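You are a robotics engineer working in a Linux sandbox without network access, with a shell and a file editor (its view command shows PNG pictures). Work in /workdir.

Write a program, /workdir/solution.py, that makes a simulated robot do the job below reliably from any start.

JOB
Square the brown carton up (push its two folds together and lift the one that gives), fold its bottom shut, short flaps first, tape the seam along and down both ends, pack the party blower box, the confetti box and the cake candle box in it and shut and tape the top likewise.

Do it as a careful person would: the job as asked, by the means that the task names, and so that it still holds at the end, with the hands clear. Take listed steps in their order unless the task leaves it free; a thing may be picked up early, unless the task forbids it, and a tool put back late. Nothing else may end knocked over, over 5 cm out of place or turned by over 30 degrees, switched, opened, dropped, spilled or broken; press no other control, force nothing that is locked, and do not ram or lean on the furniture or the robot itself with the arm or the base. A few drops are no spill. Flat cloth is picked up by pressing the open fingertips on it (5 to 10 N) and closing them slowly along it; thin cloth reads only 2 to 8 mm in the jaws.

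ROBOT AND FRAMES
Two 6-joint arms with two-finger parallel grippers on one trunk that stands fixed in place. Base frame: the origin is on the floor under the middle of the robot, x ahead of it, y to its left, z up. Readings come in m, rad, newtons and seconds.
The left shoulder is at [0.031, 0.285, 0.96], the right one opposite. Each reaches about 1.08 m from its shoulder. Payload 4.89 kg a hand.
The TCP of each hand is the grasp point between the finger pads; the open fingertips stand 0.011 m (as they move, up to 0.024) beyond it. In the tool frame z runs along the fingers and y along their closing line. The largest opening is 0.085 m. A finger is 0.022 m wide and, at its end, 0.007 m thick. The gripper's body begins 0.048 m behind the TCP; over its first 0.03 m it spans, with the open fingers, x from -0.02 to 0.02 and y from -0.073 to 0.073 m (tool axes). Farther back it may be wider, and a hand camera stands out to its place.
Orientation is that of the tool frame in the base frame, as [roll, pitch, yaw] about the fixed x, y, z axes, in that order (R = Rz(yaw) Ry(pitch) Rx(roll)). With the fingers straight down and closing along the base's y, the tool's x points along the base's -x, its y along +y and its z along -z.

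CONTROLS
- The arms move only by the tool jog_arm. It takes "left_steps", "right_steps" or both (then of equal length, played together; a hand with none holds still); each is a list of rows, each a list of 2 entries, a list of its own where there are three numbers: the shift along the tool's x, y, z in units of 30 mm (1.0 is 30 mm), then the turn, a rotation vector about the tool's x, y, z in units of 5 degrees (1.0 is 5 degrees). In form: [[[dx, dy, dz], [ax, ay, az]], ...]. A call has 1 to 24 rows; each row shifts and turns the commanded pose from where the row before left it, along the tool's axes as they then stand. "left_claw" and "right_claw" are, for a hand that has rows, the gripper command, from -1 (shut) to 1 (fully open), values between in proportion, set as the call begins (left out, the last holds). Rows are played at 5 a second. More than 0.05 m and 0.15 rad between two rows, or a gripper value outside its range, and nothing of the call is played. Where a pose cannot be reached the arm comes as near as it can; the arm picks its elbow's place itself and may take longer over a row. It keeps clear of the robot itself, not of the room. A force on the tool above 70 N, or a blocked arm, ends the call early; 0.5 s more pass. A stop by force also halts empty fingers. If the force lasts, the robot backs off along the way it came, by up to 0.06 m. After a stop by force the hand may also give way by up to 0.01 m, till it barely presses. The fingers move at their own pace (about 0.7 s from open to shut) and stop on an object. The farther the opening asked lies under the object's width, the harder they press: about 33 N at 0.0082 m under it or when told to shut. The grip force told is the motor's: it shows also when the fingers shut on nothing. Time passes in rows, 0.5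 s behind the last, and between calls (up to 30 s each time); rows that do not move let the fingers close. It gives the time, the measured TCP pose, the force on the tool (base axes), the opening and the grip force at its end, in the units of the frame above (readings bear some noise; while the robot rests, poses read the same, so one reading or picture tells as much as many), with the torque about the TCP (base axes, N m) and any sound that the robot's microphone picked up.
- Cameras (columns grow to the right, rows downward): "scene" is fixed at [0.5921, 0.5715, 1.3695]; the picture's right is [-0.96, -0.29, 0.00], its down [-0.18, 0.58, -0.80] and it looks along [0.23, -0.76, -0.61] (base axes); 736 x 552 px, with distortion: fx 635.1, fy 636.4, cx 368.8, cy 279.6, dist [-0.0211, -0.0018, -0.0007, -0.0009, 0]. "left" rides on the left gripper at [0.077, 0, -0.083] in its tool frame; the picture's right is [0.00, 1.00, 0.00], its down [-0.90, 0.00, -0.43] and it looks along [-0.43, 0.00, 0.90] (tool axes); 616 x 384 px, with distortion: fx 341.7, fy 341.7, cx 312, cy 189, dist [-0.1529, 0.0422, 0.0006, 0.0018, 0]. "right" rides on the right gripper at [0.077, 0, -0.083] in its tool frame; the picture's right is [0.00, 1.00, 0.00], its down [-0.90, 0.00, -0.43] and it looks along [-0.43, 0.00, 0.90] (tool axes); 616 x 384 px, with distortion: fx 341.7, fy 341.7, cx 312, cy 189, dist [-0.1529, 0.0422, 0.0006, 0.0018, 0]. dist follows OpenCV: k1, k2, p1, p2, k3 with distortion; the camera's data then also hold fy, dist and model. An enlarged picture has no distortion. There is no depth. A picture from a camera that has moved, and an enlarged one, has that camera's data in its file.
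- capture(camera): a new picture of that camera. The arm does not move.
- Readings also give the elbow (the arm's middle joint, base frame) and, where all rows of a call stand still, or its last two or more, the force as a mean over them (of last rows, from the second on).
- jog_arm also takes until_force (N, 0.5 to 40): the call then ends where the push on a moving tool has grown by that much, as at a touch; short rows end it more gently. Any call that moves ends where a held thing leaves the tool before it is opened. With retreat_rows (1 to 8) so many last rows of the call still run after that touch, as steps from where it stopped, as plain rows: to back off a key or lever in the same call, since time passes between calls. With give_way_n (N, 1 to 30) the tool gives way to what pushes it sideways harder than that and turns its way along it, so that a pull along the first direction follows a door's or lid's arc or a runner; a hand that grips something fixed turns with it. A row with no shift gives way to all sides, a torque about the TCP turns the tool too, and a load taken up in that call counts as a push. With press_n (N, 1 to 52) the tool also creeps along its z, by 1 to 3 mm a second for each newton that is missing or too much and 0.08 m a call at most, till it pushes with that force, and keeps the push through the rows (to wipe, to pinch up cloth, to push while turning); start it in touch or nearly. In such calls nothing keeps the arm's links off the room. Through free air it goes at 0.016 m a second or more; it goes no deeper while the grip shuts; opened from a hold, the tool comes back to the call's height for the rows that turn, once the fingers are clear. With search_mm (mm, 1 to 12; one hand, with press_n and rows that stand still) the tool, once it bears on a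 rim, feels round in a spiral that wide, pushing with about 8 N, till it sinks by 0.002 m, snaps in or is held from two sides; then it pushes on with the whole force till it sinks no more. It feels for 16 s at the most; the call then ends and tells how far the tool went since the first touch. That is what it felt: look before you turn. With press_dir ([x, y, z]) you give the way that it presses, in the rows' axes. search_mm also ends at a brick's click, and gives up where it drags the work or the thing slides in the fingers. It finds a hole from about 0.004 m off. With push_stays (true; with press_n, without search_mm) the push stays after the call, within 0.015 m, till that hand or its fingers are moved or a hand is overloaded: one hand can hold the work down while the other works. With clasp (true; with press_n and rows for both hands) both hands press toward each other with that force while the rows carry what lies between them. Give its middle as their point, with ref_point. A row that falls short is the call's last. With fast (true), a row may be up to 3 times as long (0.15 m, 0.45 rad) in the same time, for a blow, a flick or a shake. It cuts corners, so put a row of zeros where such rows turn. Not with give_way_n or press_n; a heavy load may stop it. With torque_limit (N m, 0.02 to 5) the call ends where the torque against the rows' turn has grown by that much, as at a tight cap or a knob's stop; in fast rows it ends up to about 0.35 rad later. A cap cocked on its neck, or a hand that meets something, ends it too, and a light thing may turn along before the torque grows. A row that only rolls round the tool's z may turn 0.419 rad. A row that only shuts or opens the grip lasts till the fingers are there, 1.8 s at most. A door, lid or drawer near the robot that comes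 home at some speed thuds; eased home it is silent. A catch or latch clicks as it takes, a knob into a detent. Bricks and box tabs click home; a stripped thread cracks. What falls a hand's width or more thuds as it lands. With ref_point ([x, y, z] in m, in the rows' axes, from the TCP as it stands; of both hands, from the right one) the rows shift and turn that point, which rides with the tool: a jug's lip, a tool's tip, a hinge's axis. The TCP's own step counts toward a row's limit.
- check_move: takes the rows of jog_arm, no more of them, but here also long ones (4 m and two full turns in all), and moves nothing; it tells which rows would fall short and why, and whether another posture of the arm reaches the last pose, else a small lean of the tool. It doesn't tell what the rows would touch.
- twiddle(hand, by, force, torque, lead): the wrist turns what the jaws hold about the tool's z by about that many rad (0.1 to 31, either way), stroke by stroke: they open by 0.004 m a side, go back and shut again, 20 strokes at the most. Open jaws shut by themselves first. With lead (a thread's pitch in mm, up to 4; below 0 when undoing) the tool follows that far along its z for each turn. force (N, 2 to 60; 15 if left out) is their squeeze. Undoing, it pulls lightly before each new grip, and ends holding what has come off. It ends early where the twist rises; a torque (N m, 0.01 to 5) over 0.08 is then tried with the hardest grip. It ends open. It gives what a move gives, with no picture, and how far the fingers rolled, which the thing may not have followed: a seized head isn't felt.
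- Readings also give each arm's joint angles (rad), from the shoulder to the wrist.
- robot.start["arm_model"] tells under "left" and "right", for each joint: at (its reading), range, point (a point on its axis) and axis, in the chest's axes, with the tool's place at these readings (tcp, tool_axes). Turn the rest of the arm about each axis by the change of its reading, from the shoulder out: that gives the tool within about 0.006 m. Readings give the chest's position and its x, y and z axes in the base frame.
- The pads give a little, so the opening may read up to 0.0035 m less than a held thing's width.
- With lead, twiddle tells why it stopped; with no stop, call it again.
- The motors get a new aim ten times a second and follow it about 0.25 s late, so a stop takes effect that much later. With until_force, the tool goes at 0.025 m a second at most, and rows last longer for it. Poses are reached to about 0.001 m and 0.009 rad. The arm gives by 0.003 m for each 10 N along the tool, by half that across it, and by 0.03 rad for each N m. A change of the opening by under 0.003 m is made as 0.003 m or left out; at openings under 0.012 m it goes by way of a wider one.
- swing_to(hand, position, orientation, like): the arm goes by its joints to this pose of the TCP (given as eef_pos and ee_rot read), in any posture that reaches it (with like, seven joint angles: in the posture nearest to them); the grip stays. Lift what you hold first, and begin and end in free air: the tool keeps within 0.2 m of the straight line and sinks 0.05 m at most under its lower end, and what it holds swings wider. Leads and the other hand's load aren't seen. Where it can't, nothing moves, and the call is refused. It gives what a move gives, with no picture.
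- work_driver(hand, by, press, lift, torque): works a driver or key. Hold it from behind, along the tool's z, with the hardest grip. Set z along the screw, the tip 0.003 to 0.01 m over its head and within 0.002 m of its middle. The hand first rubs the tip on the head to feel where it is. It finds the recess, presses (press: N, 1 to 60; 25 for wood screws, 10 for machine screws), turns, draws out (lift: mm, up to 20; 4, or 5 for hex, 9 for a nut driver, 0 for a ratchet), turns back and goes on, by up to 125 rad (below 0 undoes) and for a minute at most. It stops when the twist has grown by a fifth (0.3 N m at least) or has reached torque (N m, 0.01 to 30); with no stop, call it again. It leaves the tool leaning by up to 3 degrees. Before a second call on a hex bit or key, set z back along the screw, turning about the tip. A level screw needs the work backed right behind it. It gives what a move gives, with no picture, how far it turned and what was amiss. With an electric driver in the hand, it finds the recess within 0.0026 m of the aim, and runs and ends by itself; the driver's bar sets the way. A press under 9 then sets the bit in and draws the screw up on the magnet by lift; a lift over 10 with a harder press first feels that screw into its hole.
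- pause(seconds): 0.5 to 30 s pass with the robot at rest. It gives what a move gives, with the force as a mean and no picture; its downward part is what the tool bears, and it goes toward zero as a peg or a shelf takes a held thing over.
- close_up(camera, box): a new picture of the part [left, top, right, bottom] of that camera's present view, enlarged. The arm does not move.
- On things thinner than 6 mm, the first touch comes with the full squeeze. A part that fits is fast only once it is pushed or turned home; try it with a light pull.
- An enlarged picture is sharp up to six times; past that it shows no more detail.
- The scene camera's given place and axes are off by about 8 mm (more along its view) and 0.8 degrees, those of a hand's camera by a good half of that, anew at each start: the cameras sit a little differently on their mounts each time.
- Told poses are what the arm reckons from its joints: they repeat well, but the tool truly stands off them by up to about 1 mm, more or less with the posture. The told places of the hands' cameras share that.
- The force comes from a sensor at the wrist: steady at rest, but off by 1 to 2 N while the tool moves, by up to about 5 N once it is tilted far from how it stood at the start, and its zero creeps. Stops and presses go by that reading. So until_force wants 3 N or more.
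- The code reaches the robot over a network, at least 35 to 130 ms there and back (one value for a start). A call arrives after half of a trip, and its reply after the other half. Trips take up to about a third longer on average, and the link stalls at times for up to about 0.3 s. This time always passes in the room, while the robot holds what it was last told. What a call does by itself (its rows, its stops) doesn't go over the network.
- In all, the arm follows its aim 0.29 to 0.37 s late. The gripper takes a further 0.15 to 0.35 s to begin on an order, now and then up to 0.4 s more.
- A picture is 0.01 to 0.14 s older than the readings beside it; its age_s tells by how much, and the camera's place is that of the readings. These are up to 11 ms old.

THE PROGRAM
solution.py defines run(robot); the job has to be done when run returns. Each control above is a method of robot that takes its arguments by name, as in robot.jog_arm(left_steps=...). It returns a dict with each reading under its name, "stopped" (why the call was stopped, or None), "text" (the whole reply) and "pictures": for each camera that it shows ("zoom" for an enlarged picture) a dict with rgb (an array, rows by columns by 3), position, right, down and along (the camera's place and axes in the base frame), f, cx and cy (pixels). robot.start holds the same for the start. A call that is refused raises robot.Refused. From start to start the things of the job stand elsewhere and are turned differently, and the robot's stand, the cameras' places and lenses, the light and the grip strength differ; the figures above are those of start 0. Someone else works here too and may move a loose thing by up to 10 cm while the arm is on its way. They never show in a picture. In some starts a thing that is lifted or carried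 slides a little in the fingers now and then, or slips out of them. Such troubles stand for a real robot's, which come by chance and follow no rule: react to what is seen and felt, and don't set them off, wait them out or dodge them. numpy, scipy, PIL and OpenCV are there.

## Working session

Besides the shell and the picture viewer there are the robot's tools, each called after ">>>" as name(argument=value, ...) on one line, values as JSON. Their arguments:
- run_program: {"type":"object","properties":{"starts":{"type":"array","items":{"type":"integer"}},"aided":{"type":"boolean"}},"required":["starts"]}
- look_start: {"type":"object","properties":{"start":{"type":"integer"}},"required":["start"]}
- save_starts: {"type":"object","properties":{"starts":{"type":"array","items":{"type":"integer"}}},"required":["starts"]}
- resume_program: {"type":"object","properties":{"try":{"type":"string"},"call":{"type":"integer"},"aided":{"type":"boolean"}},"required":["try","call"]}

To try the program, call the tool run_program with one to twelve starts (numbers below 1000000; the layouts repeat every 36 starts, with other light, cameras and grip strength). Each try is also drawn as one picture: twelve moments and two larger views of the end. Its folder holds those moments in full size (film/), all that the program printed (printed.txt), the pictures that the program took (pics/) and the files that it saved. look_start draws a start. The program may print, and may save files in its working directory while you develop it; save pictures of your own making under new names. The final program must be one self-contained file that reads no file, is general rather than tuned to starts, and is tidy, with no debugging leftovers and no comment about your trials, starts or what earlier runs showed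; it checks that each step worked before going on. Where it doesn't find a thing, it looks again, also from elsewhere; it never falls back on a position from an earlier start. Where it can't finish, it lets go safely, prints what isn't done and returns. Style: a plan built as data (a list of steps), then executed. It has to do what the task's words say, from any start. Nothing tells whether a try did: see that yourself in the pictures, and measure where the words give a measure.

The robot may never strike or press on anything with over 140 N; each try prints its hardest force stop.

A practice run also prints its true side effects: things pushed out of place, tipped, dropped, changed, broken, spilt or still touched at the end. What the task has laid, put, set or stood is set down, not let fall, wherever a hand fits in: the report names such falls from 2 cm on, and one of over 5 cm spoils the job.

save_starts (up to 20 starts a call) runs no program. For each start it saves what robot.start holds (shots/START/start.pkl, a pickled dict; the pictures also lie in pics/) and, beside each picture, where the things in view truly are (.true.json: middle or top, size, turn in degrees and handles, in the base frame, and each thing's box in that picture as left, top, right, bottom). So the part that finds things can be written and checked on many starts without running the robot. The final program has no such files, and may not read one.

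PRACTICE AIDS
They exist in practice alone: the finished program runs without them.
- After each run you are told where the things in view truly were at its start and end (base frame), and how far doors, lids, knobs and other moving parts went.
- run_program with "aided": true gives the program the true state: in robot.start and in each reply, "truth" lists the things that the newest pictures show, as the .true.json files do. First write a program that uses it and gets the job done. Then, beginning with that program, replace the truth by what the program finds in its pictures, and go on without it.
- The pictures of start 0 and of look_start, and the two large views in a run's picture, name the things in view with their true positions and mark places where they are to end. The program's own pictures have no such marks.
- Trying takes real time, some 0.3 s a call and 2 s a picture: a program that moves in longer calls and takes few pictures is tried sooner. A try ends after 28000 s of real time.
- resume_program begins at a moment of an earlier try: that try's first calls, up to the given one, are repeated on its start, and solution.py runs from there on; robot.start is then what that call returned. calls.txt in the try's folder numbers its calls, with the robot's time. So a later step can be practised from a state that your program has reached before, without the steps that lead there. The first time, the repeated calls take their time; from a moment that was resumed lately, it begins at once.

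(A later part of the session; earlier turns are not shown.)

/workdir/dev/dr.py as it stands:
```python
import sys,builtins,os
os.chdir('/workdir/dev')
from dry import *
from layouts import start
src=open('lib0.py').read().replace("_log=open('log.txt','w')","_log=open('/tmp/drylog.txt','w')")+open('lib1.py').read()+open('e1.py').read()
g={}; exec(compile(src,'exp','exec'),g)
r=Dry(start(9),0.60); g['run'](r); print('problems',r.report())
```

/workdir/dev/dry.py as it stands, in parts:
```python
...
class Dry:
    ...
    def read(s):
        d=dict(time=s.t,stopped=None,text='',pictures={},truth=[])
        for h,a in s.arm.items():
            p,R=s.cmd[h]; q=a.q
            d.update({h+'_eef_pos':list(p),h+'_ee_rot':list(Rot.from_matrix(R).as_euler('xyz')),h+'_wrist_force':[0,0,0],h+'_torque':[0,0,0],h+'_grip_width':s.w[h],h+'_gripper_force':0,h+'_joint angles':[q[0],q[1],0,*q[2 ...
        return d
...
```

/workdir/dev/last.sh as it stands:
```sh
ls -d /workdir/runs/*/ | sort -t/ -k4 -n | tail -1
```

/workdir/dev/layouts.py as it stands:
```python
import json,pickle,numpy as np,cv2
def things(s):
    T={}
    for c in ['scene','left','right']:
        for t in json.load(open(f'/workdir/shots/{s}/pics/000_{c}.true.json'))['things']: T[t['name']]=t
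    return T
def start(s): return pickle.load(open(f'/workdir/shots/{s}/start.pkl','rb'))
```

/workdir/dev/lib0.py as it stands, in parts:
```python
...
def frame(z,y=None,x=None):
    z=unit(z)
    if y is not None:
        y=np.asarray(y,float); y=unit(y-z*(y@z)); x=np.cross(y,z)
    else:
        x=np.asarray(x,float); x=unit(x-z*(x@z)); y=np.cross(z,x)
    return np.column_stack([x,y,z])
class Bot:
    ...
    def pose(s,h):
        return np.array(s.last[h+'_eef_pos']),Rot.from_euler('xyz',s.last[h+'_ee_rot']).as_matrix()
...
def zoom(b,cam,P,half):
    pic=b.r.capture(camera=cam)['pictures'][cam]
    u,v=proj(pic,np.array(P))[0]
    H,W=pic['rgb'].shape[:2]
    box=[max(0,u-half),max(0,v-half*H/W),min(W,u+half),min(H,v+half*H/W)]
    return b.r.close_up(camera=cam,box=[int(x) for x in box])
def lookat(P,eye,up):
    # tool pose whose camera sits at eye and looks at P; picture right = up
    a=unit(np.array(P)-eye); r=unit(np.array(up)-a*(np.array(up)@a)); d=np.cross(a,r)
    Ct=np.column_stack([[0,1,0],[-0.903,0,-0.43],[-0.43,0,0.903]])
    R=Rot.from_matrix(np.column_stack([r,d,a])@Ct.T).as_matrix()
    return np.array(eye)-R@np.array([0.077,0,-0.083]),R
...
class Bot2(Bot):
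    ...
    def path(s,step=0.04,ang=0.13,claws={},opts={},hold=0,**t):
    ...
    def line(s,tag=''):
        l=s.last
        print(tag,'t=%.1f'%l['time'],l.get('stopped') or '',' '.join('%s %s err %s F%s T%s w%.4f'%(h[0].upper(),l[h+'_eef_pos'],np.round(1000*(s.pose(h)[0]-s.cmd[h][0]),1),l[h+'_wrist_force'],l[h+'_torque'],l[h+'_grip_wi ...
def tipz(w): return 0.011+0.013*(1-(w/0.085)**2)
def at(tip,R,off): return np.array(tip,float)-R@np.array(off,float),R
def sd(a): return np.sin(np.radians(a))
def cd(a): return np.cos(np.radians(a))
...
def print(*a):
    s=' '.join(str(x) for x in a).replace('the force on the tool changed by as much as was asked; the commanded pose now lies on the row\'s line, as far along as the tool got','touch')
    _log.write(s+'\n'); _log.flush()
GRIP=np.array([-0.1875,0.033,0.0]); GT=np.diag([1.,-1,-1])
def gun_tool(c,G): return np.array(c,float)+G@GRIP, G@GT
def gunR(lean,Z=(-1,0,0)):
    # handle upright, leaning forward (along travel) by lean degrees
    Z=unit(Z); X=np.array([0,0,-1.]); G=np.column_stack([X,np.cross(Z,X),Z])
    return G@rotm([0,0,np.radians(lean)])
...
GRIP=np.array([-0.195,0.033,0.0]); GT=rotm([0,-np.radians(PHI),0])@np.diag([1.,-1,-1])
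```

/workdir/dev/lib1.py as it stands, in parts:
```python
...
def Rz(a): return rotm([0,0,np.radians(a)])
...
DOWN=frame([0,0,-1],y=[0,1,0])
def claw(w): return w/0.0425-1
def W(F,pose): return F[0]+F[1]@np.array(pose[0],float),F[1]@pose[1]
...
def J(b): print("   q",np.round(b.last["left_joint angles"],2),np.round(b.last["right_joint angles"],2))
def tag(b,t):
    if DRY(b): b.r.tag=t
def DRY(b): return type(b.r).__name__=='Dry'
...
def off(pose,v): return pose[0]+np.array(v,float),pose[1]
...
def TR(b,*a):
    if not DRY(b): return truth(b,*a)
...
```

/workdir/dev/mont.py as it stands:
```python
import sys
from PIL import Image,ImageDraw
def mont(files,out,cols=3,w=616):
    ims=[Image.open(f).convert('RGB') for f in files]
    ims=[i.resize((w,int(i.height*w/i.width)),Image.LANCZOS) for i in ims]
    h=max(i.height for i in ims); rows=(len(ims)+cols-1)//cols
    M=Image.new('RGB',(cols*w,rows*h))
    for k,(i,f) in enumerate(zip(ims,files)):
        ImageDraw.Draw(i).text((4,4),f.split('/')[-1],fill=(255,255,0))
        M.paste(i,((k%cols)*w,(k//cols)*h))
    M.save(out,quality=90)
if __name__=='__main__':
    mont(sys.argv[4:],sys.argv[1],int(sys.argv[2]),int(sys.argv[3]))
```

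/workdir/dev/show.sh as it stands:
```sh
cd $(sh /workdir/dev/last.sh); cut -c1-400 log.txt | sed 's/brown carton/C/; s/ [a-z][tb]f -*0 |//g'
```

>>> resume_program(try="025_start9", call=100, aided=true)

```text
start 9: the program ran to its end; ended at 301 s after 34 calls; force stops 0; side effects: party carton back bottom is still touched; party carton front bottom is still touched; picture: runs/026_start9/film.png
truly, at the start (base frame, m): brown carton middle [0.78, -0.185, 0.742], turned -90.0 degrees; party blower box middle [0.714, 0.096, 0.768], turned -5.0 degrees; brown carton inside top [0.735, -0.185, 0.818], turned -90.0 degrees; confetti box middle [0.719, 0.191, 0.767], turned -1.0 degrees; cake candle box middle [0.709, 0.001, 0.763], turned -5.0 degrees; brown carton back bottom flap middle [0.691, -0.335, 0.751], turned to 0.0 degrees (shut 90.0, open 0.0); brown carton back wall middle [0.78, -0.335, 0.751], turned to 178.0 degrees (shut 90.0, open 0.0); order board middle [0.714, 0.096, 0.745], turned -3.0 degrees; red tape gun middle [0.791, -0.58, 0.769], turned 0.0 degrees; brown carton back top flap middle [0.869, -0.335, 0.751], turned to 0.0 degrees (shut 90.0, open 0.0); brown carton front bottom flap middle [0.691, -0.185, 0.742], turned to 0.0 degrees (shut 90.0, open 0.0); brown carton left bottom flap middle [0.695, -0.15, 0.748], turned to 0.0 degrees (shut 90.0, open 0.0); brown carton left wall middle [0.78, -0.15, 0.748], turned to 2.0 degrees (shut 90.0, open 0.0); brown carton front top flap middle [0.869, -0.185, 0.742], turned to 0.0 degrees (shut 90.0, open 0.0); brown carton left top flap middle [0.865, -0.15, 0.748], turned to 0.0 degrees (shut 90.0, open 0.0)
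truly, at the end (base frame, m): brown carton middle [0.712, -0.286, 0.867], turned -30.0 degrees; party blower box middle [0.714, 0.096, 0.768], turned -5.0 degrees; brown carton inside top [0.75, -0.219, 0.912], turned -30.0 degrees; confetti box middle [0.719, 0.191, 0.767], turned -1.0 degrees; cake candle box middle [0.709, 0.001, 0.763], turned -5.0 degrees; brown carton left bottom flap middle [0.688, -0.185, 0.908], turned to 98.5 degrees (shut 90.0, open 0.0); brown carton left wall middle [0.656, -0.165, 0.866], turned to 87.6 degrees (shut 90.0, open 0.0); brown carton back bottom flap middle [0.775, -0.189, 0.918], turned to 88.7 degrees (shut 90.0, open 0.0); brown carton front bottom flap middle [0.731, -0.253, 0.918], turned to 89.8 degrees (shut 90.0, open 0.0); brown carton back wall middle [0.794, -0.156, 0.867], turned to 92.4 degrees (shut 90.0, open 0.0); brown carton right bottom flap middle [0.818, -0.256, 0.908], turned to 98.5 degrees (shut 90.0, open 0.0); brown carton left top flap middle [0.657, -0.166, 0.781], turned to 0.9 degrees (shut 90.0, open 0.0); brown carton back top flap middle [0.794, -0.156, 0.778], turned to -0.2 degrees (shut 90.0, open 0.0); brown carton front top flap middle [0.714, -0.285, 0.778], turned to 2.3 degrees (shut 90.0, open 0.0); brown carton right wall middle [0.85, -0.276, 0.867], turned to 87.6 degrees (shut 90.0, open 0.0); brown carton right top flap middle [0.85, -0.276, 0.782], turned to 0.8 degrees (shut 90.0, open 0.0)
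truly, parts that move: brown carton back bottom flap turns from 90 (shut) to 0 (open) degrees: 0 at the start, -0.2 to 88.7 on the way, 88.7 at the end; brown carton back wall turns from 90 (shut) to 0 (open) degrees: 178 at the start, 90.8 to 178 on the way, 92.4 at the end; brown carton back top flap turns from 90 (shut) to 0 (open) degrees: 0 at the start, -0.2 to 2 on the way, -0.2 at the end; brown carton front bottom flap turns from 90 (shut) to 0 (open) degrees: 0 at the start, 0 to 89.8 on the way, 89.8 at the end; brown carton left bottom flap turns from 90 (shut) to 0 (open) degrees: 0 at the start, 0 to 171.5 on the way, 98.5 at the end; brown carton left wall turns from 90 (shut) to 0 (open) degrees: 2 at the start, 2 to 89.2 on the way, 87.6 at the end; brown carton front top flap turns from 90 (shut) to 0 (open) degrees: 0 at the start, 0 to 2.4 on the way, 2.3 at the end; brown carton left top flap turns from 90 (shut) to 0 (open) degrees: 0 at the start, 0 to 0.9 on the way, 0.9 at the end
```

```bash
sh /workdir/dev/show.sh
```

```text
  T: C [0.716, -0.274, 0.866] yaw -30.0 tilt 90 | btf 1 | bw 93 | ftf 1 | lbf 98 | ltf 1 | lw 87 | rbf 99 | rtf 1 | rw 87
[('', [0.716, -0.274, 0.866]), ('back wall', [0.8, -0.144, 0.866]), ('right wall', [0.855, -0.265, 0.866]), ('left wall', [0.661, -0.153, 0.866])]
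 t=273.1  L [0.8086, -0.1033, 1.0368] err [-0.1  0.   0.5] F[-0.4, 0.1, 0.0] T[-0.01, -0.03, 0.0] w0.0000 R [0.7013, -0.3125, 1.0689] err [ 0.2 -0.6  0.1] F[0.5, -0.2, 0.8] T[-0.03, 0.16, 0.07] w0.0000
 t=274.2  L [0.809, -0.103, 0.9871] err [0.3 0.3 0.8] F[-0.3, -0.1, 0.1] T[0.02, -0.01, 0.0] w0.0000 R [0.7018, -0.3125, 0.9894] err [ 0.7 -0.6  0.6] F[0.9, -0.2, 0.8] T[-0.03, 0.21, 0.09] w0.0000
fold 15 t=276.7  L [0.7934, -0.1303, 0.9873] err [ 1.5  2.2 -0.1] F[3.3, 5.7, -0.2] T[0.13, 0.0, 0.01] w0.0000 R [0.7182, -0.2845, 0.9893] err [-0.3 -2.6 -0.2] F[-2.8, -5.8, 0.5] T[-0.17, 0.15, 0.02] w0.0000
  T: bbf 12 | C [0.717, -0.274, 0.868] yaw -30.0 tilt 90 | btf 1 | bw 93 | fbf 13 | ftf 1 | lbf 98 | ltf 1 | lw 87 | rbf 99 | rtf 1 | rw 87
fold 30 t=278.8  L [0.7868, -0.1425, 0.9853] err [1.9 2.1 0.8] F[3.0, 5.8, 0.1] T[0.18, -0.04, 0.03] w0.0000 R [0.7254, -0.2712, 0.986] err [-0.4 -2.   0.1] F[-2.1, -5.9, 1.5] T[-0.17, 0.16, 0.03] w0.0000
  T: bbf 20 | C [0.714, -0.279, 0.866] yaw -30.0 tilt 90 | btf 1 | bw 93 | fbf 34 | ftf 1 | lbf 98 | ltf 1 | lw 87 | rbf 99 | rtf 1 | rw 87
fold 60 t=281.4  L [0.7743, -0.1643, 0.9709] err [1.2 0.8 4.1] F[1.6, 3.4, 5.7] T[-0.03, 0.06, 0.0] w0.0000 R [0.7374, -0.2499, 0.9677] err [-0.2 -1.1  1.5] F[-1.8, -3.3, 3.4] T[-0.04, 0.15, 0.07] w0.0000
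  T: bbf 47 | C [0.712, -0.285, 0.866] yaw -30.0 tilt 90 | bw 93 | fbf 62 | ftf 2 | lbf 98 | ltf 1 | lw 87 | rbf 99 | rtf 1 | rw 87
fold 90 t=284.1  L [0.7686, -0.1733, 0.951] err [0.5 0.4 6.5] F[2.5, 0.0, 8.8] T[0.01, -0.07, 0.01] w0.0000 R [0.7416, -0.2426, 0.9483] err [-0.1 -0.9  3.3] F[0.5, -1.7, 6.2] T[-0.09, 0.19, 0.07] w0.0000
  T: bbf 74 | C [0.713, -0.283, 0.866] yaw -30.0 tilt 90 | btf 2 | bw 93 | fbf 86 | ftf 1 | lbf 98 | ltf 1 | lw 87 | rbf 99 | rtf 1 | rw 87
more t=285.7  L [0.7688, -0.1734, 0.9484] err [0.7 0.3 6.9] F[-0.1, -0.3, 9.5] T[0.12, -0.02, 0.02] w0.0000 R [0.742, -0.2421, 0.945] err [ 0.3 -0.4  3. ] F[0.1, -0.1, 5.4] T[-0.03, 0.18, 0.07] w0.0000
  T: bbf 78 | C [0.714, -0.283, 0.866] yaw -30.0 tilt 90 | btf 2 | bw 93 | fbf 89 | lbf 98 | ltf 1 | lw 87 | rbf 99 | rtf 1 | rw 87
  T: bbf 40 | C [0.713, -0.283, 0.866] yaw -30.0 tilt 90 | btf 2 | bw 93 | fbf 47 | ftf 1 | lbf 98 | ltf 1 | lw 87 | rbf 99 | rtf 1 | rw 87
[('', [0.713, -0.283, 0.866]), ('back wall', [0.795, -0.153, 0.866]), ('right wall', [0.851, -0.273, 0.866]), ('left wall', [0.657, -0.163, 0.866])]
 t=293.8  L [0.6921, -0.1694, 1.0567] err [0.4 1.1 0.1] F[-0.1, -2.4, -1.1] T[0.25, -0.11, 0.17] w0.0747 R [0.6509, -0.5003, 1.0996] err [ 0.9 -0.3 -0.4] F[0.0, 0.1, 0.1] T[-0.02, 0.0, -0.02] w0.0000
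   q [0.61 0.64 0.   1.26 2.59 1.62 0.06] [-0.36  0.22  0.    1.44  1.66  1.57 -0.36]
hold1 t=296.3  L [0.6922, -0.1703, 0.9684] err [0.5 0.2 1.8] F[-0.8, -1.9, 2.8] T[0.23, -0.14, 0.2] w0.0755 R [0.6508, -0.5003, 1.0997] err [ 0.8 -0.3 -0.3] F[0.3, 0.0, 0.2] T[-0.02, 0.06, -0.02] w0.0000
  T: bbf 42 | C [0.713, -0.283, 0.866] yaw -30.0 tilt 90 | btf 2 | bw 93 | fbf 58 | ftf 1 | lbf 98 | ltf 1 | lw 87 | rbf 99 | rtf 1 | rw 87
hold2 t=298.8  L [0.6898, -0.1691, 0.9471] err [ 1.3 -0.4  6.2] F[1.4, -3.1, 9.9] T[0.31, -0.3, 0.2] w0.0505 R [0.6507, -0.5003, 1.0998] err [ 0.7 -0.3 -0.2] F[0.2, -0.1, 0.1] T[0.0, 0.04, -0.01] w0.0000
  T: bbf 81 | C [0.713, -0.286, 0.867] yaw -30.0 tilt 90 | bw 92 | fbf 85 | ftf 2 | lbf 98 | ltf 1 | lw 88 | rbf 98 | rtf 1 | rw 88
hold3 t=300.2  L [0.6902, -0.1687, 0.942] err [1.7 0.  6.1] F[1.4, -3.6, 10.0] T[0.27, -0.23, 0.21] w0.0505 R [0.6507, -0.5003, 1.0998] err [ 0.7 -0.3 -0.2] F[0.1, 0.0, 0.2] T[-0.01, 0.02, -0.02] w0.0000
  T: bbf 89 | C [0.712, -0.286, 0.867] yaw -30.0 tilt 90 | bw 92 | fbf 90 | ftf 2 | lbf 98 | ltf 1 | lw 88 | rbf 98 | rtf 1 | rw 88
```

```bash
cd /workdir/dev; cat > e1.py <<'EOF'
def run(robot):
    b=Bot2(robot)
    F=(np.array([0.753,-0.221,0.74]),Rz(60))
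    if DRY(b):
        def H(z,w,t=0.07): return W(F,at([0,t,0.177+z+0.002+0.007],frame([0,-sd(40),-cd(40)],x=[0,1,0]),[0,0,tipz(w)]))
        b.path(left=H(0.1,0.05),claws=dict(left=claw(0.05))); b.path(left=H(0,0.05),right=([0.65,-0.5,1.1],DOWN))
    tag(b,'get')
    c0=np.array([0.9325,-0.630,0.769]); p,R=gun_tool(c0,np.eye(3))
    b.path(right=[(p+[0,0,0.25],Rz(-90)@DOWN),(p+[0,0,0.2],Rz(180)@DOWN),(p+[0,0,0.1],R)],claws=dict(right=0.3))
    b.path(right=(p+[0,0,0.02],R))
    b.path(right=(p+[0,0,-0.002],R),opts=dict(until_force=4),step=0.004); b.line('down')
    b.path(right=b.cmd['right'],claws=dict(right=-1),hold=5); b.line('grip')
    b.path(right=(p+[0,0,0.03],R),hold=1); b.line('lift')
    def G(t,z,lean): return W(F,gun_tool([0,t,z],gunR(lean)))
    def tip():
        p,R=b.pose('right'); return np.round(F[1].T@(p-R@GT.T@GRIP-F[0]),4)
    def st(s):
        print(s,'t=%.1f'%b.last['time'],b.last['stopped'] or '',tip(),'FR',F[1].T@b.last['right_wrist_force'],'FL',F[1].T@b.last['left_wrist_force'],b.last['right_grip_width'])
    tag(b,'carry')
    b.path(right=[(p+[0,0,0.2],R),G(-0.2,0.2,0)],ang=0.1,step=0.03,hold=3); st('up'); J(b); TR(b,'right')
    tag(b,'wall')
    b.path(right=G(-0.145,0.125,0),hold=3); st('pre')
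    b.path(right=G(-0.12,0.125,0),opts=dict(until_force=3),step=0.003); st('touch'); t0=tip()[1]
    b.path(right=G(t0+0.002,0.125,0),hold=3); st('press'); TR(b,'right')
    for z in(0.13,0.14,0.155,0.17):
        b.path(right=G(t0+0.002,z,0),step=0.005,hold=2); st('z')
    TR(b,'right'); TR(b,'left')
    if not DRY(b): zoom(b,'scene',W(F,([0,-0.11,0.15],DOWN))[0],80)
EOF
python3 dr.py; cat lib0.py lib1.py e1.py > ../solution.py; tail -3 ../runs/026_start9/calls.txt
```

```text
 carry : rik -0.612, rlim 0.000
 wall : rik -0.624, rlim 0.000
problems 2
132 300.4 s capture
133 300.5 s close_up
134 300.6 s capture
```

View /workdir/runs/026_start9/film.png

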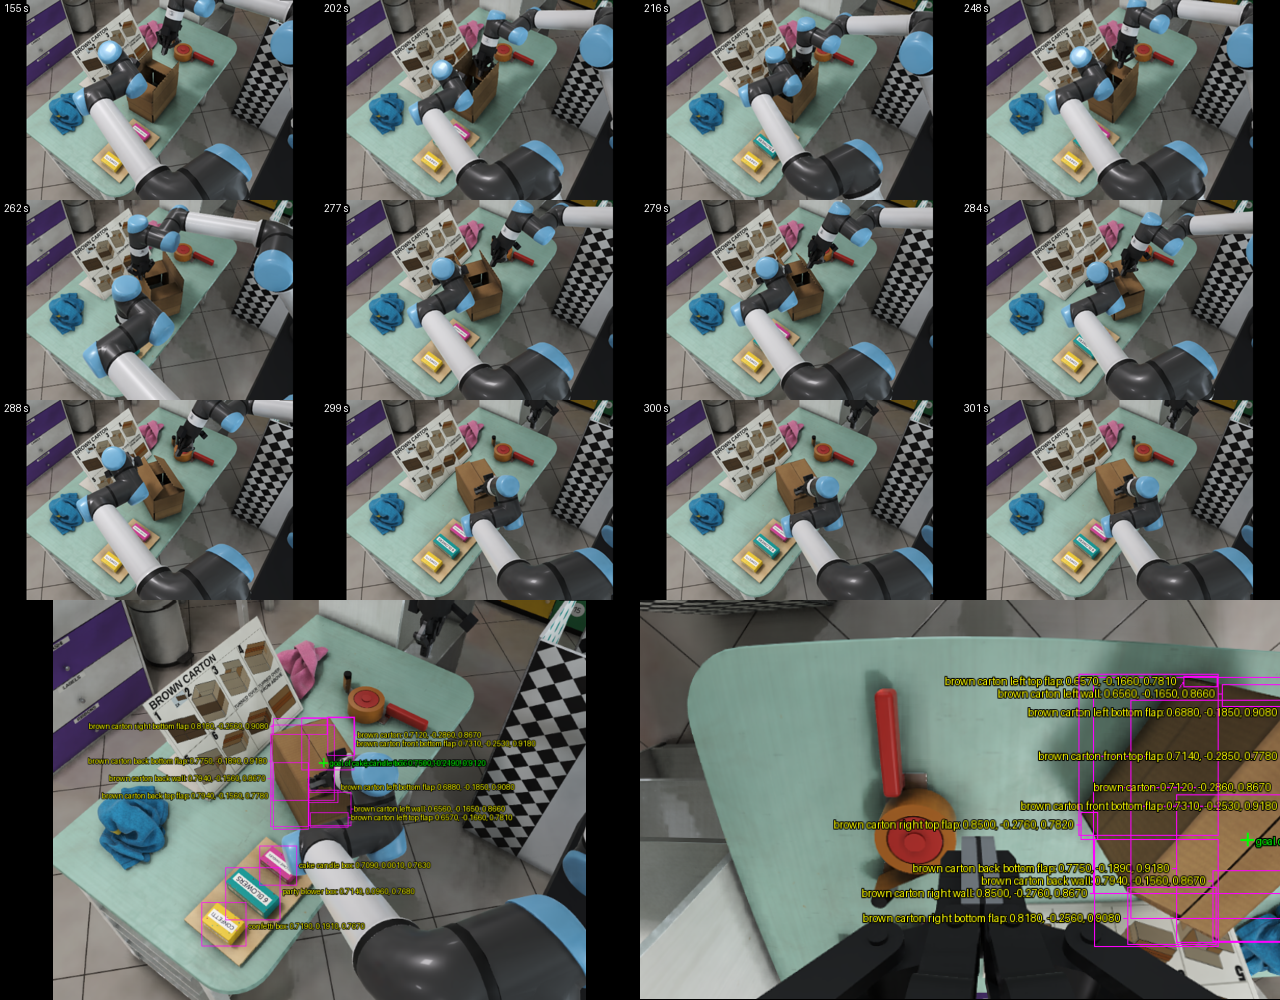

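```bash
cd /workdir/dev; python3 - <<'EOF'
s=open('e1.py').read()
s=s.replace("b.path(right=[(p+[0,0,0.2],R),G(-0.2,0.2,0)],ang=0.1,step=0.03,hold=3)","b.path(right=[(p+[0,0,0.25],R),([0.7,-0.55,1.15],Rz(180)@DOWN),([0.7,-0.55,1.2],Rz(-90)@DOWN),([0.7,-0.55,1.2],DOWN),G(-0.22,0.25,0),G(-0.2,0.2,0)],ang=0.1,step=0.03,hold=3)")
open('e1.py','w').write(s)
EOF
python3 dr.py; cat /tmp/drylog.txt | grep ' q'; cat lib0.py lib1.py e1.py > ../solution.py
```

```text
 carry : relb 0.228
problems 1
   q [0.63 0.75 0.   1.37 2.82 1.64 0.08] [-0.25  0.83  0.    0.66  1.75  0.82 -1.19]
```

>>> resume_program(try="026_start9", call=134, aided=true)

```text
start 9: the program ran to its end; ended at 344 s after 22 calls; force stops 0; side effects: party carton back bottom is still touched; party carton front bottom is still touched; parcel gun is still touched; picture: runs/027_start9/film.png
truly, at the start (base frame, m): brown carton middle [0.78, -0.185, 0.742], turned -90.0 degrees; party blower box middle [0.714, 0.096, 0.768], turned -5.0 degrees; brown carton inside top [0.735, -0.185, 0.818], turned -90.0 degrees; confetti box middle [0.719, 0.191, 0.767], turned -1.0 degrees; cake candle box middle [0.709, 0.001, 0.763], turned -5.0 degrees; brown carton back bottom flap middle [0.691, -0.335, 0.751], turned to 0.0 degrees (shut 90.0, open 0.0); brown carton back wall middle [0.78, -0.335, 0.751], turned to 178.0 degrees (shut 90.0, open 0.0); order board middle [0.714, 0.096, 0.745], turned -3.0 degrees; red tape gun middle [0.791, -0.58, 0.769], turned 0.0 degrees; brown carton back top flap middle [0.869, -0.335, 0.751], turned to 0.0 degrees (shut 90.0, open 0.0); brown carton front bottom flap middle [0.691, -0.185, 0.742], turned to 0.0 degrees (shut 90.0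, open 0.0); brown carton left bottom flap middle [0.695, -0.15, 0.748], turned to 0.0 degrees (shut 90.0, open 0.0); brown carton left wall middle [0.78, -0.15, 0.748], turned to 2.0 degrees (shut 90.0, open 0.0); brown carton front top flap middle [0.869, -0.185, 0.742], turned to 0.0 degrees (shut 90.0, open 0.0); brown carton left top flap middle [0.865, -0.15, 0.748], turned to 0.0 degrees (shut 90.0, open 0.0)
truly, at the end (base frame, m): brown carton middle [0.713, -0.285, 0.867], turned -30.0 degrees; party blower box middle [0.714, 0.096, 0.768], turned -5.0 degrees; brown carton inside top [0.751, -0.219, 0.911], turned -30.0 degrees; confetti box middle [0.719, 0.191, 0.767], turned -1.0 degrees; cake candle box middle [0.709, 0.001, 0.763], turned -5.0 degrees; brown carton left bottom flap middle [0.688, -0.185, 0.908], turned to 98.5 degrees (shut 90.0, open 0.0); red tape gun middle [0.905, -0.311, 1.049], turned -134.0 degrees; brown carton left wall middle [0.656, -0.165, 0.866], turned to 87.5 degrees (shut 90.0, open 0.0); brown carton back bottom flap middle [0.775, -0.188, 0.921], turned to 85.3 degrees (shut 90.0, open 0.0); brown carton front bottom flap middle [0.732, -0.252, 0.919], turned to 87.4 degrees (shut 90.0, open 0.0); brown carton back wall middle [0.794, -0.155, 0.867], turned to 92.5 degrees (shut 90.0, open 0.0); brown carton right bottom flap middle [0.819, -0.256, 0.908], turned to 98.5 degrees (shut 90.0, open 0.0); brown carton left top flap middle [0.657, -0.165, 0.782], turned to 0.9 degrees (shut 90.0, open 0.0); brown carton back top flap middle [0.794, -0.155, 0.778], turned to 0.2 degrees (shut 90.0, open 0.0); brown carton right wall middle [0.851, -0.276, 0.867], turned to 87.5 degrees (shut 90.0, open 0.0); order board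 middle [0.714, 0.096, 0.745], turned -3.0 degrees
truly, parts that move: brown carton back bottom flap turns from 90 (shut) to 0 (open) degrees: 0 at the start, -0.2 to 90.5 on the way, 85.3 at the end; brown carton back wall turns from 90 (shut) to 0 (open) degrees: 178 at the start, 91.5 to 178 on the way, 92.5 at the end; brown carton back top flap turns from 90 (shut) to 0 (open) degrees: 0 at the start, -0.2 to 2 on the way, 0.2 at the end; brown carton front bottom flap turns from 90 (shut) to 0 (open) degrees: 0 at the start, 0 to 90.5 on the way, 87.4 at the end; brown carton left bottom flap turns from 90 (shut) to 0 (open) degrees: 0 at the start, 0 to 98.6 on the way, 98.5 at the end; brown carton left wall turns from 90 (shut) to 0 (open) degrees: 2 at the start, 2 to 88.5 on the way, 87.5 at the end; brown carton front top flap turns from 90 (shut) to 0 (open) degrees: 0 at the start, 0 to 2.4 on the way, 1.9 at the end; brown carton left top flap turns from 90 (shut) to 0 (open) degrees: 0 at the start, 0 to 0.9 on the way, 0.9 at the end
```

```bash
sh /workdir/dev/show.sh; cd /workdir; ls runs/027_start9/pics | grep png | tail; python3 dev/mont.py v/a.jpg 2 736 $(ls runs/027_start9/pics/*.png | tail -5)
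```

```text
down t=311.7  L [0.6902, -0.1694, 0.9408] err [ 0.1 -0.8 -1.1] F[1.7, -3.2, 8.9] T[0.27, -0.22, 0.16] w0.0505 R [0.7362, -0.5956, 0.7674] err [-1.3  1.4  0.4] F[-1.1, -0.3, 0.6] T[-0.04, 0.0, 0.0] w0.0555
grip t=314.2  L [0.6903, -0.1694, 0.9408] err [ 0.2 -0.8 -1.1] F[1.6, -3.0, 8.7] T[0.26, -0.21, 0.18] w0.0505 R [0.736, -0.5955, 0.7673] err [-1.5  1.5  0.3] F[-1.3, 0.0, 0.6] T[-0.18, 0.04, 0.0] w0.0227
lift t=315.4  L [0.6903, -0.1695, 0.9408] err [ 0.2 -0.9 -1.1] F[1.3, -3.1, 8.8] T[0.27, -0.24, 0.21] w0.0505 R [0.7361, -0.5958, 0.7984] err [-1.4  1.2 -0.6] F[-1.1, -0.1, -3.5] T[-0.14, 0.32, -0.02] w0.0227
up t=330.8  [ 0.0006 -0.1978  0.1996] FR [ 0.2402 -1.016  -3.2   ] FL [-1.3151 -2.7222  8.6   ] 0.0227
   q [0.61 0.75 0.   1.38 2.84 1.63 0.07] [-0.25  0.83  0.    0.65  1.75  0.82 -1.18]
  T: bbf 90 | C [0.713, -0.285, 0.867] yaw -30.0 tilt 90 | bw 92 | fbf 90 | ftf 2 | lbf 98 | ltf 1 | lw 88 | rbf 98 | red tape gun [0.968, -0.348, 1.08] yaw 158.0 tilt 90 | rw 88
pre t=332.8  [ 0.0004 -0.1427  0.1247] FR [ 0.4866 -0.6428 -3.3   ] FL [-1.4517 -2.6856  8.8   ] 0.0227
touch t=335.3 stopped in row 9 (right hand): touch [ 0.     -0.1267  0.1251] FR [ 0.5304 -2.1187 -2.9   ] FL [-2.6249 -1.0536  5.5   ] 0.0227
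press t=336.8  [-0.0003 -0.1266  0.1242] FR [-0.1187 -3.9945 -3.1   ] FL [-2.1454 -0.084   5.5   ] 0.0227
  T: bbf 85 | C [0.713, -0.285, 0.867] yaw -30.0 tilt 90 | bw 92 | fbf 87 | ftf 2 | lbf 98 | ltf 1 | lw 88 | rbf 98 | red tape gun [0.904, -0.311, 1.005] yaw -109.0 tilt 90 | rw 88
z t=338.2  [-0.0003 -0.1262  0.1296] FR [ 0.2278 -3.7945 -4.2   ] FL [-2.3088  0.399   5.4   ] 0.0227
z t=339.8  [-0.0003 -0.1259  0.1384] FR [ 0.3278 -3.9677 -3.8   ] FL [-2.2222  0.449   5.6   ] 0.0227
z t=341.5  [-0.0002 -0.1258  0.1534] FR [-0.1588 -3.3249 -3.8   ] FL [-1.999   0.4624  5.6   ] 0.0227
z t=343.2  [-0.0001 -0.126   0.1684] FR [-0.0356 -3.1383 -3.6   ] FL [-2.0954 -0.1706  5.3   ] 0.0227
  T: bbf 85 | C [0.713, -0.285, 0.867] yaw -30.0 tilt 90 | bw 92 | fbf 87 | ftf 2 | lbf 98 | ltf 1 | lw 88 | rbf 98 | red tape gun [0.905, -0.311, 1.049] yaw -136.0 tilt 90 | rw 88
  T: bbf 85 | C [0.713, -0.285, 0.867] yaw -30.0 tilt 90 | bw 92 | fbf 87 | ftf 2 | lbf 98 | ltf 1 | lw 88 | rbf 98 | red tape gun [0.905, -0.311, 1.049] yaw -135.0 tilt 90 | rw 88
172_left.png
184_right.png
188_right.png
193_right.png
194_left.png
195_scene.png
196_zoom.png
```

View /workdir/v/a.jpg

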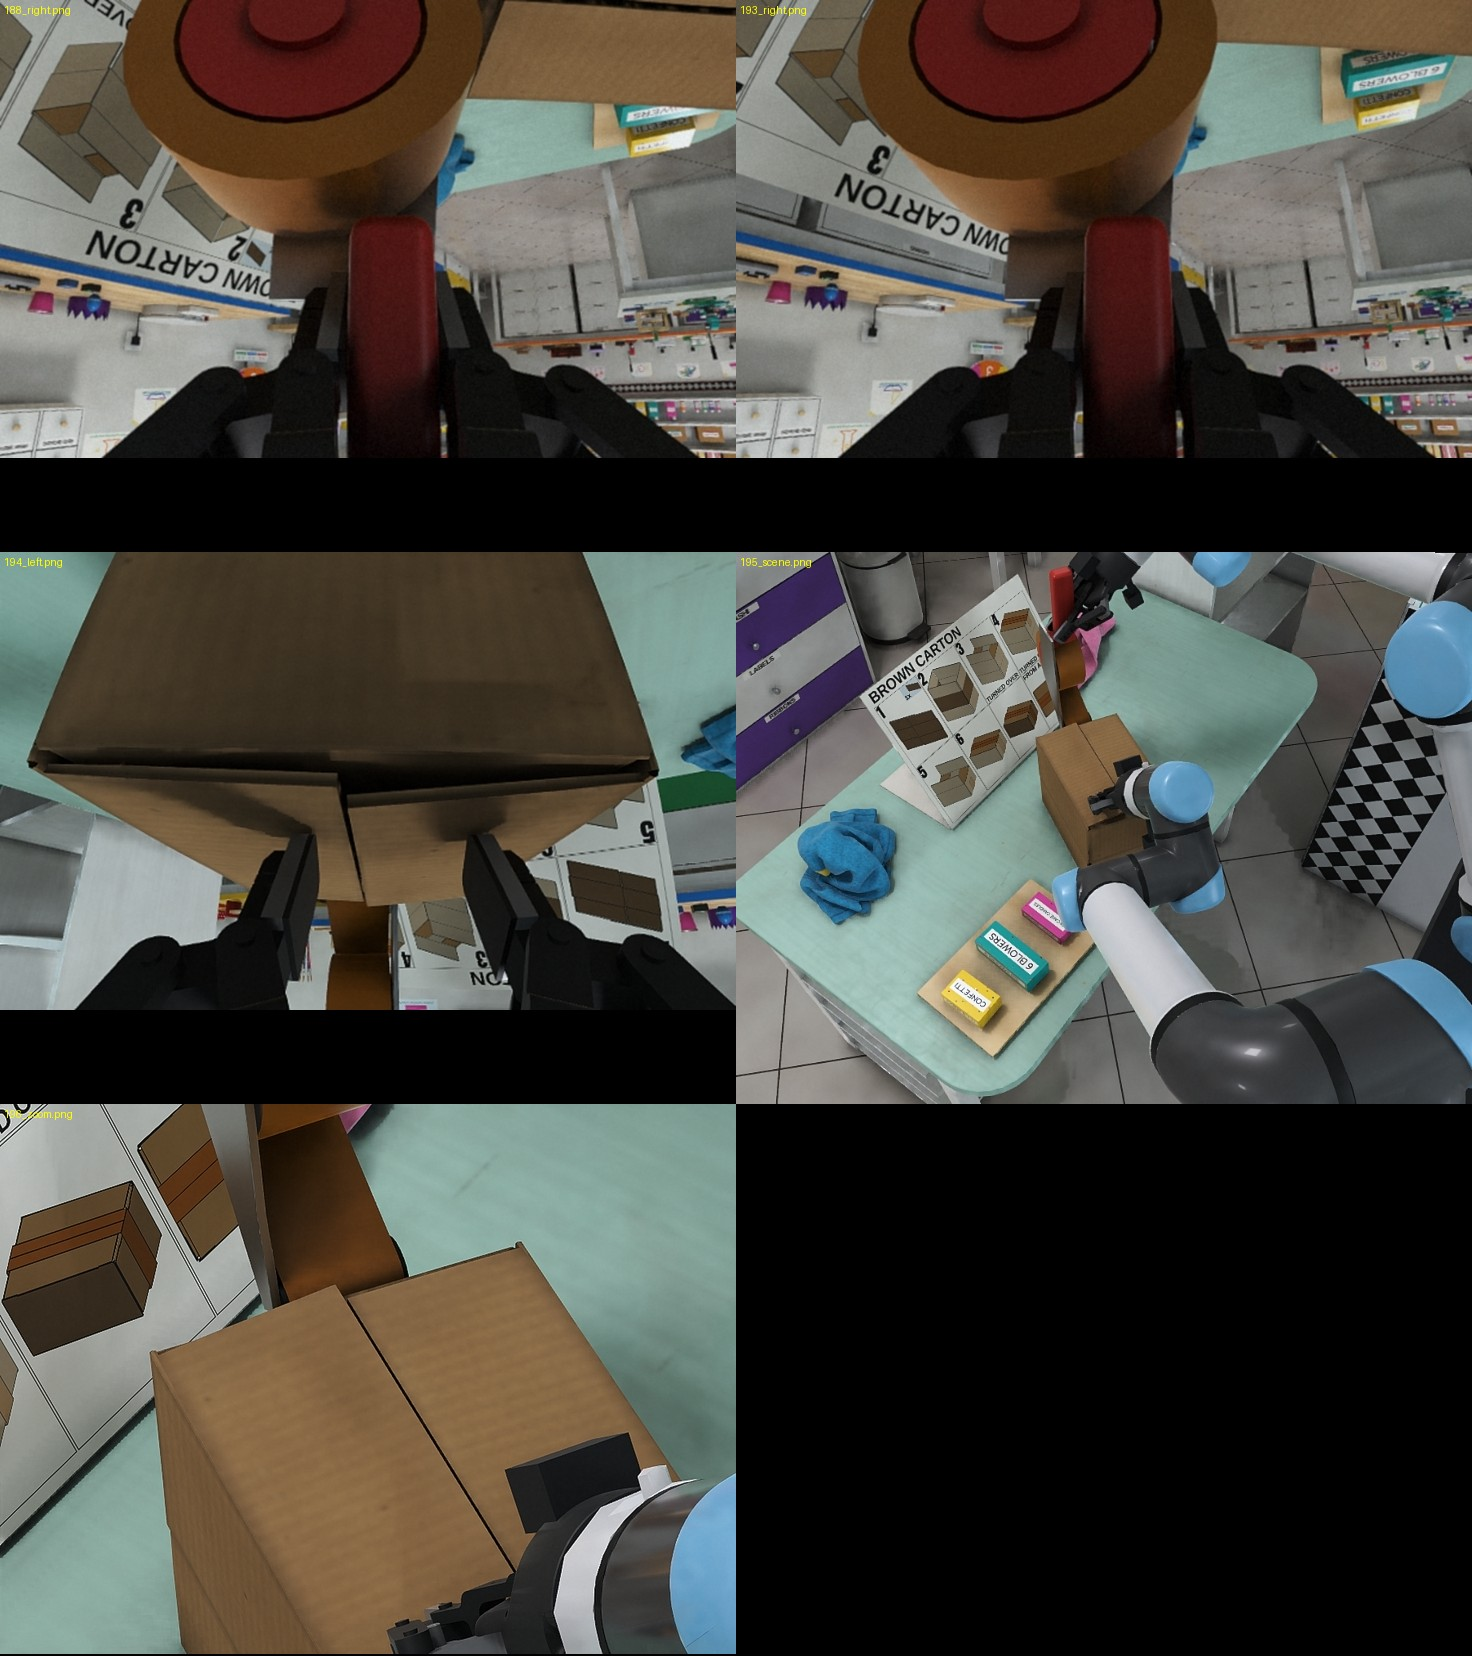

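```bash
cd /workdir/dev; cat > e1.py <<'EOF'
def run(robot):
    b=Bot2(robot)
    F=(np.array([0.753,-0.221,0.74]),Rz(60))
    def G(t,z,lean): return W(F,gun_tool([0,t,z],gunR(lean)))
    def tip():
        p,R=b.pose('right'); return np.round(F[1].T@(p-R@GT.T@GRIP-F[0]),4)
    def st(s):
        print(s,'t=%.1f'%b.last['time'],b.last['stopped'] or '',tip(),'FR',F[1].T@b.last['right_wrist_force'],'FL',F[1].T@b.last['left_wrist_force'],b.last['right_grip_width'],b.last['left_eef_pos'][2])
    st('start')
    b.path(left=off(b.cmd['left'],[0,0,-0.005]),hold=2); st('l')
    for t,z in((-0.1245,0.18),(-0.121,0.187),(-0.114,0.190),(-0.105,0.190),(-0.09,0.189),(-0.06,0.188),(-0.03,0.188)):
        b.path(right=G(t,z,0),step=0.005,hold=2); st('z')
    TR(b,'left')
    if not DRY(b): zoom(b,'scene',W(F,([0,-0.09,0.15],DOWN))[0],80)
EOF
cat lib0.py lib1.py e1.py > ../solution.py; tail -1 ../runs/027_start9/calls.txt
```

```text
156 343.6 s close_up
```

>>> resume_program(try="027_start9", call=156, aided=true)

```text
start 9: the program ran to its end; ended at 359 s after 11 calls; force stops 0; side effects: party carton back bottom is still touched; party carton front bottom is still touched; parcel gun is still touched; picture: runs/028_start9/film.png
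truly, at the start (base frame, m): brown carton middle [0.78, -0.185, 0.742], turned -90.0 degrees; party blower box middle [0.714, 0.096, 0.768], turned -5.0 degrees; brown carton inside top [0.735, -0.185, 0.818], turned -90.0 degrees; confetti box middle [0.719, 0.191, 0.767], turned -1.0 degrees; cake candle box middle [0.709, 0.001, 0.763], turned -5.0 degrees; brown carton back bottom flap middle [0.691, -0.335, 0.751], turned to 0.0 degrees (shut 90.0, open 0.0); brown carton back wall middle [0.78, -0.335, 0.751], turned to 178.0 degrees (shut 90.0, open 0.0); order board middle [0.714, 0.096, 0.745], turned -3.0 degrees; red tape gun middle [0.791, -0.58, 0.769], turned 0.0 degrees; brown carton back top flap middle [0.869, -0.335, 0.751], turned to 0.0 degrees (shut 90.0, open 0.0); brown carton front bottom flap middle [0.691, -0.185, 0.742], turned to 0.0 degrees (shut 90.0, open 0.0); brown carton left bottom flap middle [0.695, -0.15, 0.748], turned to 0.0 degrees (shut 90.0, open 0.0); brown carton left wall middle [0.78, -0.15, 0.748], turned to 2.0 degrees (shut 90.0, open 0.0); brown carton front top flap middle [0.869, -0.185, 0.742], turned to 0.0 degrees (shut 90.0, open 0.0); brown carton left top flap middle [0.865, -0.15, 0.748], turned to 0.0 degrees (shut 90.0, open 0.0)
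truly, at the end (base frame, m): brown carton middle [0.713, -0.286, 0.866], turned -30.0 degrees; party blower box middle [0.714, 0.096, 0.768], turned -5.0 degrees; brown carton inside top [0.751, -0.219, 0.911], turned -30.0 degrees; confetti box middle [0.719, 0.191, 0.767], turned -1.0 degrees; cake candle box middle [0.709, 0.001, 0.763], turned -5.0 degrees; brown carton left bottom flap middle [0.689, -0.185, 0.908], turned to 98.5 degrees (shut 90.0, open 0.0); brown carton left wall middle [0.657, -0.165, 0.866], turned to 87.5 degrees (shut 90.0, open 0.0); red tape gun middle [0.821, -0.263, 1.071], turned 174.0 degrees; brown carton back bottom flap middle [0.776, -0.189, 0.917], turned to 90.5 degrees (shut 90.0, open 0.0); brown carton front bottom flap middle [0.732, -0.252, 0.917], turned to 90.5 degrees (shut 90.0, open 0.0); brown carton back wall middle [0.795, -0.155, 0.866], turned to 92.5 degrees (shut 90.0, open 0.0); brown carton right bottom flap middle [0.819, -0.256, 0.908], turned to 98.5 degrees (shut 90.0, open 0.0); brown carton left top flap middle [0.657, -0.165, 0.782], turned to 0.9 degrees (shut 90.0, open 0.0); brown carton back top flap middle [0.794, -0.156, 0.778], turned to 0.2 degrees (shut 90.0, open 0.0); brown carton right wall middle [0.851, -0.276, 0.866], turned to 87.5 degrees (shut 90.0, open 0.0); brown carton right top flap middle [0.85, -0.276, 0.782], turned to 0.8 degrees (shut 90.0, open 0.0)
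truly, parts that move: brown carton back bottom flap turns from 90 (shut) to 0 (open) degrees: 0 at the start, 0 to 90.5 on the way, 90.5 at the end; brown carton back wall turns from 90 (shut) to 0 (open) degrees: 178 at the start, 92.4 to 178 on the way, 92.5 at the end; brown carton back top flap turns from 90 (shut) to 0 (open) degrees: 0 at the start, -0.2 to 0.2 on the way, 0.2 at the end; brown carton front bottom flap turns from 90 (shut) to 0 (open) degrees: 0 at the start, 0 to 90.5 on the way, 90.5 at the end; brown carton left bottom flap turns from 90 (shut) to 0 (open) degrees: 0 at the start, 0 to 98.5 on the way, 98.5 at the end; brown carton left wall turns from 90 (shut) to 0 (open) degrees: 2 at the start, 2 to 87.6 on the way, 87.5 at the end; brown carton front top flap turns from 90 (shut) to 0 (open) degrees: 0 at the start, 0 to 2.3 on the way, 1.8 at the end; brown carton left top flap turns from 90 (shut) to 0 (open) degrees: 0 at the start, 0 to 0.9 on the way, 0.9 at the end
```

```bash
sh /workdir/dev/show.sh; cd /workdir; python3 dev/mont.py v/a.jpg 2 736 $(ls $(sh dev/last.sh)/pics/*.png | tail -3)
```

```text
start t=344.7  [ 0.0003 -0.1245  0.1677] FR [-0.4454 -3.0285 -3.8   ] FL [-1.7624  0.2526  5.7   ] 0.0227 0.9446
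l t=346.1  [ 0.0003 -0.1248  0.1677] FR [-0.3954 -3.1151 -3.7   ] FL [-2.1954  0.0026  8.4   ] 0.0227 0.9409
z t=347.8  [ 0.0005 -0.1227  0.1814] FR [-0.4526 -1.416  -2.6   ] FL [-2.2151 -1.1634  8.4   ] 0.0227 0.9408
z t=349.3  [ 0.0004 -0.1183  0.1886] FR [ 0.5232 -0.5062 -3.4   ] FL [-2.0785 -1.2     8.3   ] 0.0227 0.9408
z t=350.8  [ 0.0003 -0.1117  0.1916] FR [ 0.2634 -0.6562 -3.    ] FL [-2.3517 -1.1268  8.6   ] 0.0227 0.9408
z t=352.3  [ 0.0004 -0.1027  0.192 ] FR [-0.0232 -0.3598 -2.9   ] FL [-2.4017 -1.0402  8.1   ] 0.0227 0.9408
z t=354.3  [ 0.0005 -0.0879  0.1911] FR [-0.2464 -0.3732 -3.2   ] FL [-2.1151 -1.3366  8.1   ] 0.0227 0.9407
z t=356.8  [ 0.0005 -0.0568  0.1912] FR [ 0.0536 -0.8928  0.1   ] FL [-2.2883 -1.4366  7.9   ] 0.0227 0.9407
z t=359.1  [-0.0001 -0.0273  0.1912] FR [ 0.017  -1.0294  0.8   ] FL [-2.0651 -1.4232  7.9   ] 0.0227 0.9407
  T: bbf 90 | C [0.713, -0.286, 0.866] yaw -30.0 tilt 90 | bw 92 | fbf 90 | ftf 2 | lbf 98 | ltf 1 | lw 88 | rbf 98 | red tape gun [0.821, -0.263, 1.071] yaw 174.0 tilt 90 | rw 88
```

View /workdir/v/a.jpg

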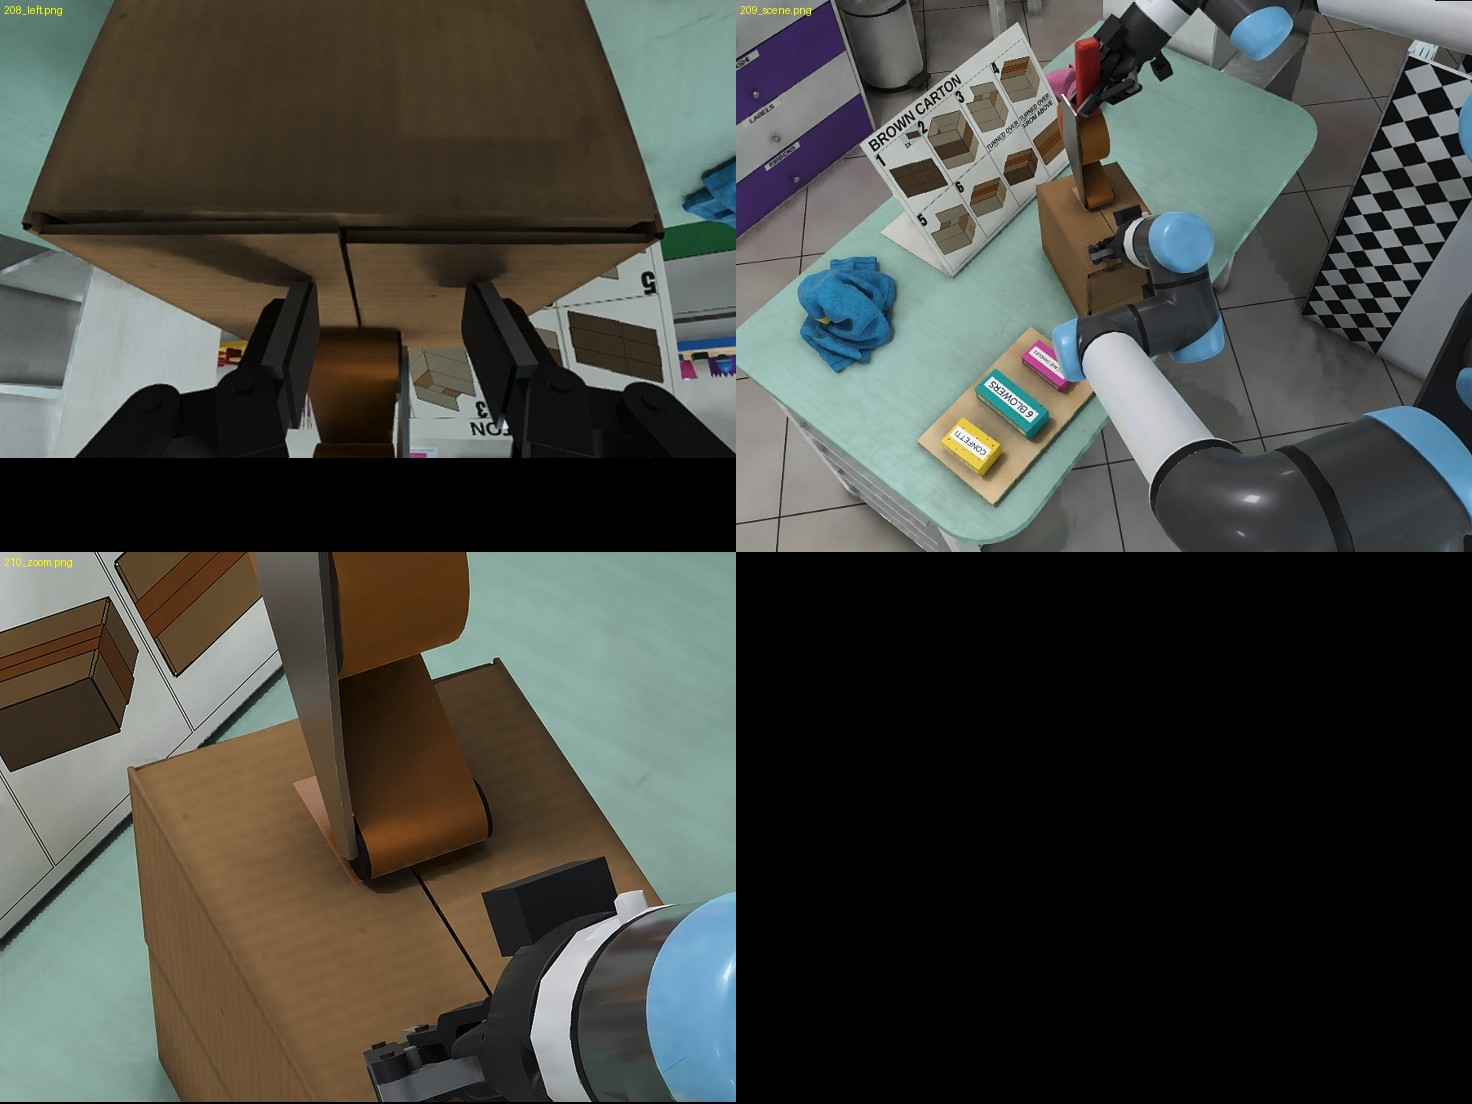

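```bash
cd /workdir/dev; cat >> lib1.py <<'EOF'
class Gun:
    def __init__(s,b,F): s.b=b; s.F=F
    def G(s,t,z,lean,f=0): return W(s.F,gun_tool([f,t,z],gunR(lean)))
    def tip(s):
        p,R=s.b.pose('right'); return np.round(s.F[1].T@(p-R@GT.T@GRIP-s.F[0]),4)
    def st(s,n):
        l=s.b.last; R=s.F[1].T
        print(n,'t=%.1f'%l['time'],(l['stopped'] or '')[:30],s.tip(),'FR',np.round(R@l['right_wrist_force'],1),'FL',np.round(R@l['left_wrist_force'],1),l['right_grip_width'],l['left_eef_pos'][2],l['text'][l['text'].find('ound'):][:80] if 'ound' in l['text'] else '')
EOF
cat > e1.py <<'EOF'
def run(robot):
    b=Bot2(robot)
    F=(np.array([0.753,-0.221,0.74]),Rz(60)); g=Gun(b,F); G=g.G; st=g.st
    b.path(right=G(0.02,0.187,0),step=0.005,hold=2); st('z')
    b.path(left=off(b.cmd['left'],F[1]@[0,0.03,0.04]),hold=2); st('l'); TR(b,'left')
    b.path(left=lookat(W(F,([0,-0.02,0.18],DOWN))[0],W(F,([0.22,0.08,0.28],DOWN))[0],F[1]@[0,-1,0])); st('l')
    zoom(b,'left',W(F,([0,-0.02,0.19],DOWN))[0],150)
    for z in(0.195,0.21,0.24):
        b.path(right=G(0.02,z,0),step=0.005,hold=2); st('up'); TR(b,'left')
        zoom(b,'left',W(F,([0,-0.02,0.19],DOWN))[0],150)
    print(b.last['text'])
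EOF
cat lib0.py lib1.py e1.py > ../solution.py; tail -1 ../runs/028_start9/calls.txt
```

```text
167 359.4 s close_up
```

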